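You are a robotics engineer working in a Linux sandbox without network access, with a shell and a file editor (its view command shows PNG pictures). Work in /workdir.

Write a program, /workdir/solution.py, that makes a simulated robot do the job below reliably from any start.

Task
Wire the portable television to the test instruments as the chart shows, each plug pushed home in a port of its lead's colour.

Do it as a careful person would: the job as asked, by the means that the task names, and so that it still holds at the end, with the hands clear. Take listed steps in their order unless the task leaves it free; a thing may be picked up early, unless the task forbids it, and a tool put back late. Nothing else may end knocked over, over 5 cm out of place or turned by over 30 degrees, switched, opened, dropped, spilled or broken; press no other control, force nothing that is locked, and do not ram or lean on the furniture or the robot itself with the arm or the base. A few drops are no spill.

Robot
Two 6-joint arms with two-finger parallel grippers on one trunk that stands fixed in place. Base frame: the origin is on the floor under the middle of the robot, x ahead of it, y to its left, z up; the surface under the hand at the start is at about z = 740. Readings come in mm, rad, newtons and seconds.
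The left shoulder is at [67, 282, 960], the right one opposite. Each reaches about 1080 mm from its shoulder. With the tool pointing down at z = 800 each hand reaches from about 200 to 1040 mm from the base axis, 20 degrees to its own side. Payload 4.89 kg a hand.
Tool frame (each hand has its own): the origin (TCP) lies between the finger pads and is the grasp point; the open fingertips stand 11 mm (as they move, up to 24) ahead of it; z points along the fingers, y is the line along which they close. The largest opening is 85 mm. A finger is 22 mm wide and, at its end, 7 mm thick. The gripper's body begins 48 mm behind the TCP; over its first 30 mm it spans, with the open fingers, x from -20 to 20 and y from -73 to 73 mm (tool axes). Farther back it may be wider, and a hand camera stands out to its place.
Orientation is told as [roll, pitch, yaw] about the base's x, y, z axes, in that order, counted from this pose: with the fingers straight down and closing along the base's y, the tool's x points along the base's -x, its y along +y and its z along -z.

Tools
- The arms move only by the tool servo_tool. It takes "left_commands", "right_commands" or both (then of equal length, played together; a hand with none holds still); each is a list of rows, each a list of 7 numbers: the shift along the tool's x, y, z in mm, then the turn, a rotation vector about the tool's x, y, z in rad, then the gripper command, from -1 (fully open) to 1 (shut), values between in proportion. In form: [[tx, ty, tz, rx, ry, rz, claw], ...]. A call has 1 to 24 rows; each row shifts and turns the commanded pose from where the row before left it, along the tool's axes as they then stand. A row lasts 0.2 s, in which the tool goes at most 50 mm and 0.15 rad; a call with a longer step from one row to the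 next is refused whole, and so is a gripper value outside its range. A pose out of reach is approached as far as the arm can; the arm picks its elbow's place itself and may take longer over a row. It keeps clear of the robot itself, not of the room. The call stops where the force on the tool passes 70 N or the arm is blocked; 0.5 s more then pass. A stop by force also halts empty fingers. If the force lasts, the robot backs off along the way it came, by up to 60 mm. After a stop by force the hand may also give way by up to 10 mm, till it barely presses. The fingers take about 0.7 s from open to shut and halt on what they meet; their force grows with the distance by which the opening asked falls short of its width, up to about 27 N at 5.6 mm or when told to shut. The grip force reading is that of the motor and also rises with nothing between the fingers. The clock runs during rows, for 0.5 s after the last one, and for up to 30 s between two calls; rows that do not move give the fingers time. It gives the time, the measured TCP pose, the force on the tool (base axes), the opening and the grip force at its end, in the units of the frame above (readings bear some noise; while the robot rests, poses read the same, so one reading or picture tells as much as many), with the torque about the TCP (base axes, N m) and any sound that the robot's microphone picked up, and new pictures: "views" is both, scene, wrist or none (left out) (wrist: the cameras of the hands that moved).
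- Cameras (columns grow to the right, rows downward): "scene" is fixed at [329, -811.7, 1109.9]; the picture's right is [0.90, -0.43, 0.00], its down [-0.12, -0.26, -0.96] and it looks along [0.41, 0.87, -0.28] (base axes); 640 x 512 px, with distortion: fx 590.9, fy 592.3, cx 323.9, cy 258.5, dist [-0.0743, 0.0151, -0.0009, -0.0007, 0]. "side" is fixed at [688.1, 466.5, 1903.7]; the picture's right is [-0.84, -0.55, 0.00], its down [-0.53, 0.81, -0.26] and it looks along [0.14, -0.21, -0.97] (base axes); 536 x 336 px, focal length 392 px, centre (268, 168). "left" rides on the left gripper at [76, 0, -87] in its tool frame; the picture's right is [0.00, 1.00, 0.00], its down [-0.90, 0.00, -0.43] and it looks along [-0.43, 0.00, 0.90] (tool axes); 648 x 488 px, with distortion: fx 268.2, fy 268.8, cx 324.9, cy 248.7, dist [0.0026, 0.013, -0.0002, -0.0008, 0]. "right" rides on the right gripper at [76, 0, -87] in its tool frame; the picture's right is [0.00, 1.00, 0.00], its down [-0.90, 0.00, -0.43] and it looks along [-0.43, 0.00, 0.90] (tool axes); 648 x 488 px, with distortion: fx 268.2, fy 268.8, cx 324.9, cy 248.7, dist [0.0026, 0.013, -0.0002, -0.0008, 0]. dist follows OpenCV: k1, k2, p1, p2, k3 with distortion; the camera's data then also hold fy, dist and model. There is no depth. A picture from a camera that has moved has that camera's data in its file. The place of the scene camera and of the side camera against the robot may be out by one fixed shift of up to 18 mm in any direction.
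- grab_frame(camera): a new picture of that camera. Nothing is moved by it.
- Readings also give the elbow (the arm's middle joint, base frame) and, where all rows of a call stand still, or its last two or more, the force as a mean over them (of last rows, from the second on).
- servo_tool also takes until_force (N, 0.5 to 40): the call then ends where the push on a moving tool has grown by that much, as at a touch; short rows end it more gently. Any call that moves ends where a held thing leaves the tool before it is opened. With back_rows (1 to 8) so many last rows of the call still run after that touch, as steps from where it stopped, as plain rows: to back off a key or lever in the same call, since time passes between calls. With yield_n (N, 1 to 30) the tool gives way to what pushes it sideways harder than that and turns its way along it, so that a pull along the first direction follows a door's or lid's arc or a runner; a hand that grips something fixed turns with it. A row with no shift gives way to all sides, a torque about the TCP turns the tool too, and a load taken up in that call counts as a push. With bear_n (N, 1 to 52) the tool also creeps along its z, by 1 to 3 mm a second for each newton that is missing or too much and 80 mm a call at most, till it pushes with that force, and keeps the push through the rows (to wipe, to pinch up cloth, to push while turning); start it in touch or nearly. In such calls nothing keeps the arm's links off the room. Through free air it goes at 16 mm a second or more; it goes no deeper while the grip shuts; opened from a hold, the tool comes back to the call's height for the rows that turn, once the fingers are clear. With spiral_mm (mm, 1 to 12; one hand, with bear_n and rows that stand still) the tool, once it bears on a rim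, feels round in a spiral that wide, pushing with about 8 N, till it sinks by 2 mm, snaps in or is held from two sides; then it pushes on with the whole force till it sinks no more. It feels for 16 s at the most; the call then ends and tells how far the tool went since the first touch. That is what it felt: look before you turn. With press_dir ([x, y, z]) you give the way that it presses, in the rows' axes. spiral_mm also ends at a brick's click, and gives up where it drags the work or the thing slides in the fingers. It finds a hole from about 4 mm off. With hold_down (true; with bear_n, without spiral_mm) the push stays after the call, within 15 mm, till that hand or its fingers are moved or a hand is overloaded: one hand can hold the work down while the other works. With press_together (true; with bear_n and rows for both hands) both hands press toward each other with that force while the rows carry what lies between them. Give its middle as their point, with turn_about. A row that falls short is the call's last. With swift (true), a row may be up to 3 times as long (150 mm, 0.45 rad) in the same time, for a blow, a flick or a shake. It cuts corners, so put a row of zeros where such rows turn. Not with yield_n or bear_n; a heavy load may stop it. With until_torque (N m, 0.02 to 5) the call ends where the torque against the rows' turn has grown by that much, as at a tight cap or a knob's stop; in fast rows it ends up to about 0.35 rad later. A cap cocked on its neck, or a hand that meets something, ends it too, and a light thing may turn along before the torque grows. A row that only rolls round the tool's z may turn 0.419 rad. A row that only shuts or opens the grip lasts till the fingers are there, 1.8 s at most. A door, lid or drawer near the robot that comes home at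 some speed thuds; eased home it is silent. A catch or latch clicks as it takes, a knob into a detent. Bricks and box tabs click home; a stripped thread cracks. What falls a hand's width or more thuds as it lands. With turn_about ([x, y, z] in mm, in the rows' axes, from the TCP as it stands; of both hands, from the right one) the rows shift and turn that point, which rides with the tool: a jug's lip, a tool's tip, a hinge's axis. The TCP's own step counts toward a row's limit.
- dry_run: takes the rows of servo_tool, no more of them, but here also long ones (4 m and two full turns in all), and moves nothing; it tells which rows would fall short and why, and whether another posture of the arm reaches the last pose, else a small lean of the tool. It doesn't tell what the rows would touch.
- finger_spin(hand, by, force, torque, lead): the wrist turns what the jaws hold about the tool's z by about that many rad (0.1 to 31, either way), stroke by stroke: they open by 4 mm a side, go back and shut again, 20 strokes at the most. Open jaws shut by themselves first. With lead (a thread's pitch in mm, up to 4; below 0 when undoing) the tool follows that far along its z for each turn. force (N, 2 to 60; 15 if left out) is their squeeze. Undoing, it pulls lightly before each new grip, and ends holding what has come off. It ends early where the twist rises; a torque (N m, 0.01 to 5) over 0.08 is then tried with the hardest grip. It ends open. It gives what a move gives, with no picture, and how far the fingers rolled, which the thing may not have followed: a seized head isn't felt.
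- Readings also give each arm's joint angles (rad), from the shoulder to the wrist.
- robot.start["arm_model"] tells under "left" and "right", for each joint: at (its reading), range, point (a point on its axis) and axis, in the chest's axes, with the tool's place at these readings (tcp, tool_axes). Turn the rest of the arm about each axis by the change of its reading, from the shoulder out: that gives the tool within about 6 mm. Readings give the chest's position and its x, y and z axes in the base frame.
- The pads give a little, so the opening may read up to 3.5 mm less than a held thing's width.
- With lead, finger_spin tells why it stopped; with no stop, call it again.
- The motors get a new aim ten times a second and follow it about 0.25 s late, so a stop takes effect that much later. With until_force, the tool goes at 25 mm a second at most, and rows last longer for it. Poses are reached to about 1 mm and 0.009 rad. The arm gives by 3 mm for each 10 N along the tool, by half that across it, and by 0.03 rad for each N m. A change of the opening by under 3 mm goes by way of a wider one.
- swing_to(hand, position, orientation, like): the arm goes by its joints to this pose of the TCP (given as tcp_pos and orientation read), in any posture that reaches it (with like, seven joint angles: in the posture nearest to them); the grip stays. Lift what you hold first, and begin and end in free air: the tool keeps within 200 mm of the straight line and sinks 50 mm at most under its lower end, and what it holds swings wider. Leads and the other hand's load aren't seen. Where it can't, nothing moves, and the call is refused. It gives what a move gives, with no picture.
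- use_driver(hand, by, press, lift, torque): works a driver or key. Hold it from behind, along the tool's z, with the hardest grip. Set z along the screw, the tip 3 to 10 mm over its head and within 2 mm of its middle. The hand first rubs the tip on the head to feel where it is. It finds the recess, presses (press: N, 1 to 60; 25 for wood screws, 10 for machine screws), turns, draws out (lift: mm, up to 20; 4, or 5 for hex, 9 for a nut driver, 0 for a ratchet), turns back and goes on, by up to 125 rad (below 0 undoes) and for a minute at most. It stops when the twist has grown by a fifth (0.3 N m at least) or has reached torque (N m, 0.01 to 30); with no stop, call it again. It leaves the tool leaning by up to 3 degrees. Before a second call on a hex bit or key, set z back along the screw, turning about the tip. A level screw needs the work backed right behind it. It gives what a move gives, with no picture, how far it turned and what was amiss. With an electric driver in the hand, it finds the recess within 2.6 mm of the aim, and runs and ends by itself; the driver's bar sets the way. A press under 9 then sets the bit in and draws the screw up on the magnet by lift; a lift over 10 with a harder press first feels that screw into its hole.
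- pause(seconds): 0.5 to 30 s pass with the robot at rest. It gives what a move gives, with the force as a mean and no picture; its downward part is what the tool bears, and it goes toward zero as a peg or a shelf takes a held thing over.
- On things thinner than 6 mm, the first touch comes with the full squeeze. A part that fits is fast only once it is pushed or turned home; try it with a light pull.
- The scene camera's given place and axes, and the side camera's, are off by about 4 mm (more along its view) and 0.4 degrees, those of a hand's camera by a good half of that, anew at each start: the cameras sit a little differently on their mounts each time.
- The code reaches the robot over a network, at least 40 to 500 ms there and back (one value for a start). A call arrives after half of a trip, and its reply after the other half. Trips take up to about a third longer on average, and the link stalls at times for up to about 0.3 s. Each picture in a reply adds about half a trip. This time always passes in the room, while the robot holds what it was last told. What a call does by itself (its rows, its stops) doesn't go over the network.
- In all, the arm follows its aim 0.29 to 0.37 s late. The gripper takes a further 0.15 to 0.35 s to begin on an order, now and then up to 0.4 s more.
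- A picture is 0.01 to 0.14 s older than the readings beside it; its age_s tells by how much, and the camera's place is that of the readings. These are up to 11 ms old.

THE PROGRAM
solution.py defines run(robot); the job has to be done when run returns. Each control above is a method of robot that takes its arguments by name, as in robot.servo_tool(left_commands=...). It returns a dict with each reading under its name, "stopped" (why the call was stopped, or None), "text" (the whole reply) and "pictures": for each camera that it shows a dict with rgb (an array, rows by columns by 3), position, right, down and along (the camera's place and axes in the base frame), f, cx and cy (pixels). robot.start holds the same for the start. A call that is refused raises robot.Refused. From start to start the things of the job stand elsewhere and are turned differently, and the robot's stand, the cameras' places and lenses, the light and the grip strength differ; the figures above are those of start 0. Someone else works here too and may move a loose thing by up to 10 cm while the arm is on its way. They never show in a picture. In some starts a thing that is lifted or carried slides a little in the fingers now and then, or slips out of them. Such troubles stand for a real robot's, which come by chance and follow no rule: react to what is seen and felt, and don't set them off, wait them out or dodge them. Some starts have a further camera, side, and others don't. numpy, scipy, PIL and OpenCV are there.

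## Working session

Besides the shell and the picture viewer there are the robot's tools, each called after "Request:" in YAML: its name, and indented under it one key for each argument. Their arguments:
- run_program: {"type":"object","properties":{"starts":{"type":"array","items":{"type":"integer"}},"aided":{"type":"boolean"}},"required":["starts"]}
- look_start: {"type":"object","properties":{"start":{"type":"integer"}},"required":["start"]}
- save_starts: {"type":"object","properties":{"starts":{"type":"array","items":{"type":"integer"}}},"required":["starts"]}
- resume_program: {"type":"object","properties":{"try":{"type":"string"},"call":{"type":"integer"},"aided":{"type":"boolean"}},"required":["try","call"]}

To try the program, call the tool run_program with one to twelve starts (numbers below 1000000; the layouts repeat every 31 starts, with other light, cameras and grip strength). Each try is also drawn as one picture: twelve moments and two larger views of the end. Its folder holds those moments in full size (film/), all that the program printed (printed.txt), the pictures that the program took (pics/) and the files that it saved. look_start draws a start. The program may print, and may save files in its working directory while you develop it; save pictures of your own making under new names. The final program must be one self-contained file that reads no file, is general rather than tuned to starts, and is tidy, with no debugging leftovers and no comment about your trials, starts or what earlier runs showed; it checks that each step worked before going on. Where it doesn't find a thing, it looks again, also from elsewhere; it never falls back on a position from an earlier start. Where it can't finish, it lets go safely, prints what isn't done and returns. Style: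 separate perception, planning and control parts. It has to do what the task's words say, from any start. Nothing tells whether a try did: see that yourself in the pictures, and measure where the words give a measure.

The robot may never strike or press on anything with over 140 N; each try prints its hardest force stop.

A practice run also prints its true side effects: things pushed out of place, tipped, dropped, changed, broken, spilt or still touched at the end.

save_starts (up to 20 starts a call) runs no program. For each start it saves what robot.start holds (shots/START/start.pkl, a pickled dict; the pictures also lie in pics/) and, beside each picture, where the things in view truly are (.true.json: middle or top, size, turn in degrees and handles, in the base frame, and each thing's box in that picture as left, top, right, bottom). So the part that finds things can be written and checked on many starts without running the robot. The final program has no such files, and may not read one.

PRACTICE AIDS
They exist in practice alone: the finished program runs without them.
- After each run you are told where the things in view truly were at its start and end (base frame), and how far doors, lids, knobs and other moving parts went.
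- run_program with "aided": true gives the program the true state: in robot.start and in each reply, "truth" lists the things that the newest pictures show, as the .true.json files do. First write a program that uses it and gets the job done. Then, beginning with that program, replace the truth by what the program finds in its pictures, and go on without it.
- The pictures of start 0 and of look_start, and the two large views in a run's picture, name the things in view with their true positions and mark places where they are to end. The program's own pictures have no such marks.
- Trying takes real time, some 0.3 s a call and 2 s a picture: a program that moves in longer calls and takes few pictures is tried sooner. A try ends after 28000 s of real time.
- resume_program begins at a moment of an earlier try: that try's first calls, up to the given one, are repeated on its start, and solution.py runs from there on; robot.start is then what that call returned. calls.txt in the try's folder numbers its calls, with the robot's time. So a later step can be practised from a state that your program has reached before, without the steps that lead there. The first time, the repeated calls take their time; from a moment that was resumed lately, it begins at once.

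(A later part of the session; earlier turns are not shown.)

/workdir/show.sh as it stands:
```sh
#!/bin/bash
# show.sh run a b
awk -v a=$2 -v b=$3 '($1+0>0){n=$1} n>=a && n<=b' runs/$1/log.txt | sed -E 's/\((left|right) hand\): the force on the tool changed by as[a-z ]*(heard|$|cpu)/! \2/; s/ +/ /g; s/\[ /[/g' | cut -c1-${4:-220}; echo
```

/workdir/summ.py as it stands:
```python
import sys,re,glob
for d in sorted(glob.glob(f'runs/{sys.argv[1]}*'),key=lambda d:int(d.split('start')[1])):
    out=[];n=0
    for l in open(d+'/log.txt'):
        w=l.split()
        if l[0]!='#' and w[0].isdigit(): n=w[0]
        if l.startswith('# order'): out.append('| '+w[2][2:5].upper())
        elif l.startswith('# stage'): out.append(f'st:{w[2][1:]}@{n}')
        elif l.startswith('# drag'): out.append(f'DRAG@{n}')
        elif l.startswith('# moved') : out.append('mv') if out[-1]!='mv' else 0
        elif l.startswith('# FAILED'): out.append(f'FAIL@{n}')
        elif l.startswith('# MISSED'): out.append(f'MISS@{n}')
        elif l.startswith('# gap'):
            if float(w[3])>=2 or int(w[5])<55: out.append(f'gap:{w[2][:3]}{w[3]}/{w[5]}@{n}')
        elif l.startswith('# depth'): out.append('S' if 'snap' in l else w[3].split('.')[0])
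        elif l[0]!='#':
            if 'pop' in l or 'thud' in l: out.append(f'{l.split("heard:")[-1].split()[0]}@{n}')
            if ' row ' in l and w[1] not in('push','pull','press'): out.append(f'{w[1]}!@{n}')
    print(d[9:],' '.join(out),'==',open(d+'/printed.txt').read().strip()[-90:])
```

Request:
run_program:
  starts: [7,6,0,2,4,5,8,10]

```text
start 7: the program ran to its end; ended at 870 s after 392 calls; force stops 0; side effects: none; picture: runs/009_start7/film.png
truly, at the start (base frame, mm): black test lead middle [730.0, 410.0, 743.0]; black plug middle [825.0, 474.0, 746.0], turned -68.0 degrees; black plug middle [843.0, 430.0, 746.0], turned -68.0 degrees; white test lead middle [712.0, 278.0, 744.0]; white plug middle [802.0, 335.0, 746.0], turned -73.0 degrees; white plug middle [838.0, 290.0, 746.0], turned -78.0 degrees; yellow test lead middle [715.0, 251.0, 744.0]; yellow plug middle [832.0, 249.0, 747.0], turned -102.0 degrees; yellow plug middle [822.0, 202.0, 746.0], turned -103.0 degrees; red test lead middle [693.0, 37.0, 743.0]; red plug middle [803.0, 76.0, 746.0], turned -83.0 degrees; red plug middle [809.0, 28.0, 746.0], turned -83.0 degrees; green test lead middle [652.0, -69.0, 743.0]; green plug middle [767.0, -48.0, 746.0], turned -91.0 degrees; green plug middle [766.0, -95.0, 746.0], turned -91.0 degrees; blue test lead middle [668.0, -186.0, 743.0]
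truly, at the end (base frame, mm): black test lead middle [789.0, 302.0, 762.0]; black plug middle [875.0, 438.0, 776.0], turned -90.0 degrees; black plug middle [875.0, 167.0, 776.0], turned -91.0 degrees; white test lead middle [779.0, 243.0, 757.0]; white plug middle [876.0, 356.0, 776.0], turned -89.0 degrees; white plug middle [875.0, 128.0, 776.0], turned -91.0 degrees; yellow test lead middle [786.0, 189.0, 759.0]; yellow plug middle [878.0, 311.0, 776.0], turned -90.0 degrees; yellow plug middle [877.0, 89.0, 776.0], turned -91.0 degrees; red test lead middle [777.0, 160.0, 758.0]; red plug middle [878.0, 267.0, 776.0], turned -90.0 degrees; red plug middle [878.0, 50.0, 776.0], turned -90.0 degrees; green test lead middle [779.0, -105.0, 758.0]; green plug middle [877.0, 10.0, 776.0], turned -90.0 degrees; green plug middle [877.0, -220.0, 776.0], turned -90.0 degrees; blue test lead middle [782.0, -148.0, 757.0]
All leads are plugged in and were seen to be home.

start 6: the program ran to its end; ended at 6679 s after 2756 calls; force stops 0; side effects: none; picture: runs/009_start6/film.png
truly, at the start (base frame, mm): black test lead middle [698.0, 317.0, 743.0]; black plug middle [795.0, 380.0, 746.0], turned -69.0 degrees; black plug middle [812.0, 335.0, 746.0], turned -69.0 degrees; white test lead middle [703.0, 206.0, 743.0]; white plug middle [803.0, 264.0, 746.0], turned -71.0 degrees; white plug middle [818.0, 219.0, 746.0], turned -71.0 degrees; yellow test lead middle [631.0, 149.0, 743.0]; yellow plug middle [764.0, 163.0, 747.0], turned -86.0 degrees; yellow plug middle [719.0, 89.0, 746.0], turned -105.0 degrees; red test lead middle [719.0, 31.0, 743.0]; red plug middle [835.0, -8.0, 746.0], turned -116.0 degrees; red plug middle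 [805.0, -38.0, 746.0], turned -118.0 degrees; green test lead middle [629.0, -125.0, 744.0]; green plug middle [739.0, -79.0, 746.0], turned -79.0 degrees; green plug middle [744.0, -129.0, 747.0], turned -81.0 degrees; blue test lead middle [679.0, -173.0, 743.0]
truly, at the end (base frame, mm): black test lead middle [711.0, 155.0, 758.0]; black plug middle [860.0, 164.0, 776.0], turned 85.0 degrees; black plug middle [744.0, 79.0, 747.0], turned -92.0 degrees; white test lead middle [746.0, 231.0, 762.0]; white plug middle [833.0, 328.0, 776.0], turned -89.0 degrees; white plug middle [856.0, 124.0, 775.0], turned -94.0 degrees; yellow test lead middle [816.0, 182.0, 760.0]; yellow plug middle [837.0, 283.0, 776.0], turned 92.0 degrees; yellow plug middle [855.0, 86.0, 776.0], turned -97.0 degrees; red test lead middle [739.0, 148.0, 763.0]; red plug middle [838.0, 238.0, 776.0], turned -87.0 degrees; red plug middle [849.0, 47.0, 776.0], turned -97.0 degrees; green test lead middle [824.0, 63.0, 774.0]; green plug middle [767.0, 1.0, 748.0], turned 84.0 degrees; green plug middle [845.0, 9.0, 776.0], turned -99.0 degrees; blue test lead middle [814.0, -219.0, 754.0]
Not done: these leads are not home at both ends: black, red, green, blue

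start 0: the program ran to its end; ended at 892 s after 404 calls; force stops 0; side effects: none; picture: runs/009_start0/film.png
truly, at the start (base frame, mm): black test lead middle [676.0, 376.0, 745.0]; black plug middle [762.0, 424.0, 747.0], turned 128.0 degrees; black plug middle [793.0, 384.0, 746.0], turned 92.0 degrees; white test lead middle [698.0, 287.0, 743.0]; white plug middle [817.0, 280.0, 746.0], turned -104.0 degrees; white plug middle [797.0, 236.0, 746.0], turned -103.0 degrees; yellow test lead middle [665.0, 129.0, 743.0]; yellow plug middle [763.0, 190.0, 746.0], turned -72.0 degrees; yellow plug middle [783.0, 147.0, 746.0], turned -70.0 degrees; red test lead middle [649.0, 83.0, 744.0]; red plug middle [766.0, 88.0, 747.0], turned -96.0 degrees; red plug middle [758.0, 42.0, 746.0], turned -100.0 degrees; green test lead middle [687.0, -29.0, 743.0]; green plug middle [797.0, -67.0, 746.0], turned -121.0 degrees; green plug middle [773.0, -108.0, 746.0], turned -121.0 degrees; blue test lead middle [653.0, -193.0, 743.0]
truly, at the end (base frame, mm): black test lead middle [797.0, 306.0, 771.0]; black plug middle [872.0, 446.0, 776.0], turned 90.0 degrees; black plug middle [875.0, 167.0, 776.0], turned 88.0 degrees; white test lead middle [773.0, 241.0, 759.0]; white plug middle [865.0, 357.0, 776.0], turned -89.0 degrees; white plug middle [875.0, 128.0, 776.0], turned -92.0 degrees; yellow test lead middle [774.0, 190.0, 759.0]; yellow plug middle [867.0, 312.0, 776.0], turned -89.0 degrees; yellow plug middle [877.0, 89.0, 776.0], turned -90.0 degrees; red test lead middle [773.0, 168.0, 760.0]; red plug middle [867.0, 267.0, 776.0], turned -90.0 degrees; red plug middle [878.0, 50.0, 776.0], turned -91.0 degrees; green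 test lead middle [779.0, -104.0, 758.0]; green plug middle [877.0, 11.0, 776.0], turned -90.0 degrees; green plug middle [877.0, -220.0, 776.0], turned -90.0 degrees; blue test lead middle [782.0, -150.0, 757.0]
All leads are plugged in and were seen to be home.

start 2: the program ran to its end; ended at 890 s after 410 calls; force stops 0; side effects: none; picture: runs/009_start2/film.png
truly, at the start (base frame, mm): black test lead middle [735.0, 341.0, 743.0]; black plug middle [814.0, 424.0, 746.0], turned -54.0 degrees; black plug middle [841.0, 383.0, 746.0], turned -57.0 degrees; white test lead middle [681.0, 301.0, 744.0]; white plug middle [794.0, 285.0, 747.0], turned -105.0 degrees; white plug middle [781.0, 243.0, 746.0], turned -108.0 degrees; yellow test lead middle [686.0, 125.0, 743.0]; yellow plug middle [791.0, 177.0, 746.0], turned -75.0 degrees; yellow plug middle [803.0, 130.0, 746.0], turned -75.0 degrees; red test lead middle [686.0, 8.0, 743.0]; red plug middle [776.0, 68.0, 746.0], turned -72.0 degrees; red plug middle [810.0, 27.0, 746.0], turned -75.0 degrees; green test lead middle [696.0, -38.0, 745.0]; green plug middle [805.0, -80.0, 746.0], turned -122.0 degrees; green plug middle [781.0, -118.0, 746.0], turned -124.0 degrees; blue test lead middle [683.0, -196.0, 743.0]
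truly, at the end (base frame, mm): black test lead middle [789.0, 252.0, 765.0]; black plug middle [875.0, 388.0, 776.0], turned -90.0 degrees; black plug middle [875.0, 117.0, 776.0], turned -91.0 degrees; white test lead middle [782.0, 179.0, 761.0]; white plug middle [876.0, 307.0, 776.0], turned -90.0 degrees; white plug middle [876.0, 78.0, 776.0], turned -90.0 degrees; yellow test lead middle [780.0, 150.0, 760.0]; yellow plug middle [878.0, 262.0, 776.0], turned -90.0 degrees; yellow plug middle [876.0, 39.0, 776.0], turned -91.0 degrees; red test lead middle [779.0, 122.0, 761.0]; red plug middle [878.0, 217.0, 776.0], turned -90.0 degrees; red plug middle [877.0, 0.0, 776.0], turned -91.0 degrees; green test lead middle [779.0, -154.0, 759.0]; green plug middle [877.0, -39.0, 776.0], turned -89.0 degrees; green plug middle [877.0, -270.0, 776.0], turned -90.0 degrees; blue test lead middle [782.0, -198.0, 757.0]
All leads are plugged in and were seen to be home.

start 4: the program ran to its end; ended at 926 s after 400 calls; force stops 0; side effects: none; picture: runs/009_start4/film.png
truly, at the start (base frame, mm): black test lead middle [702.0, 345.0, 743.0]; black plug middle [815.0, 369.0, 746.0], turned -90.0 degrees; black plug middle [815.0, 321.0, 746.0], turned -90.0 degrees; white test lead middle [686.0, 263.0, 743.0]; white plug middle [799.0, 285.0, 746.0], turned -91.0 degrees; white plug middle [798.0, 237.0, 746.0], turned -91.0 degrees; yellow test lead middle [688.0, 74.0, 744.0]; yellow plug middle [767.0, 153.0, 746.0], turned -59.0 degrees; yellow plug middle [797.0, 123.0, 747.0], turned -53.0 degrees; red test lead middle [701.0, 52.0, 744.0]; red plug middle [817.0, 77.0, 746.0], turned -89.0 degrees; red plug middle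 [813.0, 28.0, 746.0], turned -91.0 degrees; green test lead middle [721.0, -39.0, 743.0]; green plug middle [837.0, -26.0, 746.0], turned -95.0 degrees; green plug middle [832.0, -73.0, 746.0], turned -95.0 degrees; blue test lead middle [691.0, -271.0, 743.0]
truly, at the end (base frame, mm): black test lead middle [788.0, 253.0, 766.0]; black plug middle [875.0, 388.0, 776.0], turned -90.0 degrees; black plug middle [874.0, 117.0, 776.0], turned -91.0 degrees; white test lead middle [770.0, 184.0, 758.0]; white plug middle [861.0, 300.0, 776.0], turned -87.0 degrees; white plug middle [876.0, 78.0, 776.0], turned -90.0 degrees; yellow test lead middle [770.0, 147.0, 758.0]; yellow plug middle [864.0, 255.0, 776.0], turned -89.0 degrees; yellow plug middle [877.0, 39.0, 776.0], turned -90.0 degrees; red test lead middle [769.0, 102.0, 758.0]; red plug middle [864.0, 210.0, 776.0], turned -89.0 degrees; red plug middle [877.0, 0.0, 776.0], turned -90.0 degrees; green test lead middle [779.0, -154.0, 757.0]; green plug middle [877.0, -39.0, 776.0], turned -90.0 degrees; green plug middle [877.0, -270.0, 776.0], turned -90.0 degrees; blue test lead middle [782.0, -199.0, 759.0]
All leads are plugged in and were seen to be home.

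start 5: the program ran to its end; ended at 875 s after 391 calls; force stops 0; side effects: none; picture: runs/009_start5/film.png
truly, at the start (base frame, mm): black test lead middle [722.0, 409.0, 743.0]; black plug middle [836.0, 421.0, 746.0], turned -96.0 degrees; black plug middle [831.0, 374.0, 746.0], turned -96.0 degrees; white test lead middle [680.0, 322.0, 743.0]; white plug middle [793.0, 301.0, 746.0], turned -113.0 degrees; white plug middle [775.0, 256.0, 746.0], turned -113.0 degrees; yellow test lead middle [677.0, 174.0, 743.0]; yellow plug middle [792.0, 195.0, 746.0], turned -91.0 degrees; yellow plug middle [791.0, 147.0, 746.0], turned -91.0 degrees; red test lead middle [717.0, 49.0, 743.0]; red plug middle [834.0, 41.0, 746.0], turned -106.0 degrees; red plug middle [821.0, -5.0, 746.0], turned -106.0 degrees; green test lead middle [676.0, -33.0, 743.0]; green plug middle [791.0, -56.0, 746.0], turned -113.0 degrees; green plug middle [772.0, -100.0, 746.0], turned -113.0 degrees; blue test lead middle [686.0, -197.0, 743.0]
truly, at the end (base frame, mm): black test lead middle [788.0, 305.0, 763.0]; black plug middle [867.0, 444.0, 776.0], turned -91.0 degrees; black plug middle [875.0, 167.0, 776.0], turned -91.0 degrees; white test lead middle [778.0, 240.0, 758.0]; white plug middle [876.0, 356.0, 776.0], turned -88.0 degrees; white plug middle [876.0, 128.0, 776.0], turned -90.0 degrees; yellow test lead middle [778.0, 200.0, 757.0]; yellow plug middle [878.0, 312.0, 776.0], turned -90.0 degrees; yellow plug middle [878.0, 89.0, 776.0], turned -91.0 degrees; red test lead middle [776.0, 160.0, 760.0]; red plug middle [878.0, 267.0, 776.0], turned -90.0 degrees; red plug middle [877.0, 50.0, 776.0], turned -91.0 degrees;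 green test lead middle [793.0, -129.0, 763.0]; green plug middle [877.0, 10.0, 776.0], turned -89.0 degrees; green plug middle [877.0, -221.0, 776.0], turned -89.0 degrees; blue test lead middle [787.0, -156.0, 759.0]
All leads are plugged in and were seen to be home.

start 8: the program ran to its end; ended at 877 s after 385 calls; force stops 0; side effects: none; picture: runs/009_start8/film.png
truly, at the start (base frame, mm): black test lead middle [709.0, 418.0, 743.0]; black plug middle [822.0, 437.0, 746.0], turned -92.0 degrees; black plug middle [820.0, 389.0, 746.0], turned -92.0 degrees; white test lead middle [714.0, 254.0, 743.0]; white plug middle [828.0, 266.0, 746.0], turned -96.0 degrees; white plug middle [823.0, 218.0, 746.0], turned -96.0 degrees; yellow test lead middle [700.0, 62.0, 743.0]; yellow plug middle [788.0, 125.0, 746.0], turned -52.0 degrees; yellow plug middle [817.0, 87.0, 746.0], turned -52.0 degrees; red test lead middle [642.0, -15.0, 743.0]; red plug middle [752.0, 26.0, 746.0], turned -81.0 degrees; red plug middle [759.0, -21.0, 746.0], turned -81.0 degrees; green test lead middle [723.0, -66.0, 743.0]; green plug middle [841.0, -43.0, 746.0], turned -104.0 degrees; green plug middle [830.0, -90.0, 746.0], turned -104.0 degrees; blue test lead middle [702.0, -222.0, 743.0]
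truly, at the end (base frame, mm): black test lead middle [792.0, 257.0, 766.0]; black plug middle [875.0, 397.0, 776.0], turned -90.0 degrees; black plug middle [875.0, 117.0, 776.0], turned -91.0 degrees; white test lead middle [771.0, 189.0, 757.0]; white plug middle [859.0, 304.0, 776.0], turned -90.0 degrees; white plug middle [875.0, 78.0, 776.0], turned -91.0 degrees; yellow test lead middle [770.0, 151.0, 758.0]; yellow plug middle [861.0, 259.0, 776.0], turned -90.0 degrees; yellow plug middle [878.0, 39.0, 776.0], turned -90.0 degrees; red test lead middle [768.0, 106.0, 759.0]; red plug middle [861.0, 214.0, 776.0], turned -90.0 degrees; red plug middle [878.0, 0.0, 776.0], turned -90.0 degrees; green test lead middle [779.0, -160.0, 758.0]; green plug middle [876.0, -40.0, 776.0], turned -89.0 degrees; green plug middle [877.0, -270.0, 776.0], turned -90.0 degrees; blue test lead middle [782.0, -200.0, 757.0]
All leads are plugged in and were seen to be home.

start 10: the program ran to its end; ended at 830 s after 379 calls; force stops 0; side effects: none; picture: runs/009_start10/film.png
truly, at the start (base frame, mm): black test lead middle [715.0, 445.0, 743.0]; black plug middle [826.0, 415.0, 746.0], turned -117.0 degrees; black plug middle [804.0, 372.0, 746.0], turned -117.0 degrees; white test lead middle [718.0, 320.0, 743.0]; white plug middle [833.0, 317.0, 746.0], turned -104.0 degrees; white plug middle [822.0, 270.0, 746.0], turned -104.0 degrees; yellow test lead middle [648.0, 180.0, 744.0]; yellow plug middle [757.0, 230.0, 746.0], turned -76.0 degrees; yellow plug middle [762.0, 181.0, 746.0], turned -76.0 degrees; red test lead middle [655.0, 94.0, 743.0]; red plug middle [771.0, 78.0, 746.0], turned -109.0 degrees; red plug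 middle [755.0, 31.0, 746.0], turned -110.0 degrees; green test lead middle [656.0, -31.0, 743.0]; green plug middle [773.0, -32.0, 746.0], turned -102.0 degrees; green plug middle [763.0, -79.0, 746.0], turned -102.0 degrees; blue test lead middle [657.0, -131.0, 743.0]
truly, at the end (base frame, mm): black test lead middle [788.0, 298.0, 762.0]; black plug middle [877.0, 442.0, 776.0], turned -75.0 degrees; black plug middle [875.0, 167.0, 776.0], turned -91.0 degrees; white test lead middle [805.0, 238.0, 765.0]; white plug middle [876.0, 128.0, 776.0], turned -91.0 degrees; white plug middle [876.0, 356.0, 776.0], turned -89.0 degrees; yellow test lead middle [778.0, 202.0, 757.0]; yellow plug middle [878.0, 312.0, 776.0], turned -90.0 degrees; yellow plug middle [878.0, 89.0, 776.0], turned -90.0 degrees; red test lead middle [776.0, 160.0, 760.0]; red plug middle [878.0, 267.0, 776.0], turned -90.0 degrees; red plug middle [878.0, 50.0, 776.0], turned -90.0 degrees; green test lead middle [790.0, -106.0, 769.0]; green plug middle [878.0, 11.0, 776.0], turned 90.0 degrees; green plug middle [877.0, -220.0, 776.0], turned 90.0 degrees; blue test lead middle [782.0, -149.0, 757.0]
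All leads are plugged in and were seen to be home.
```

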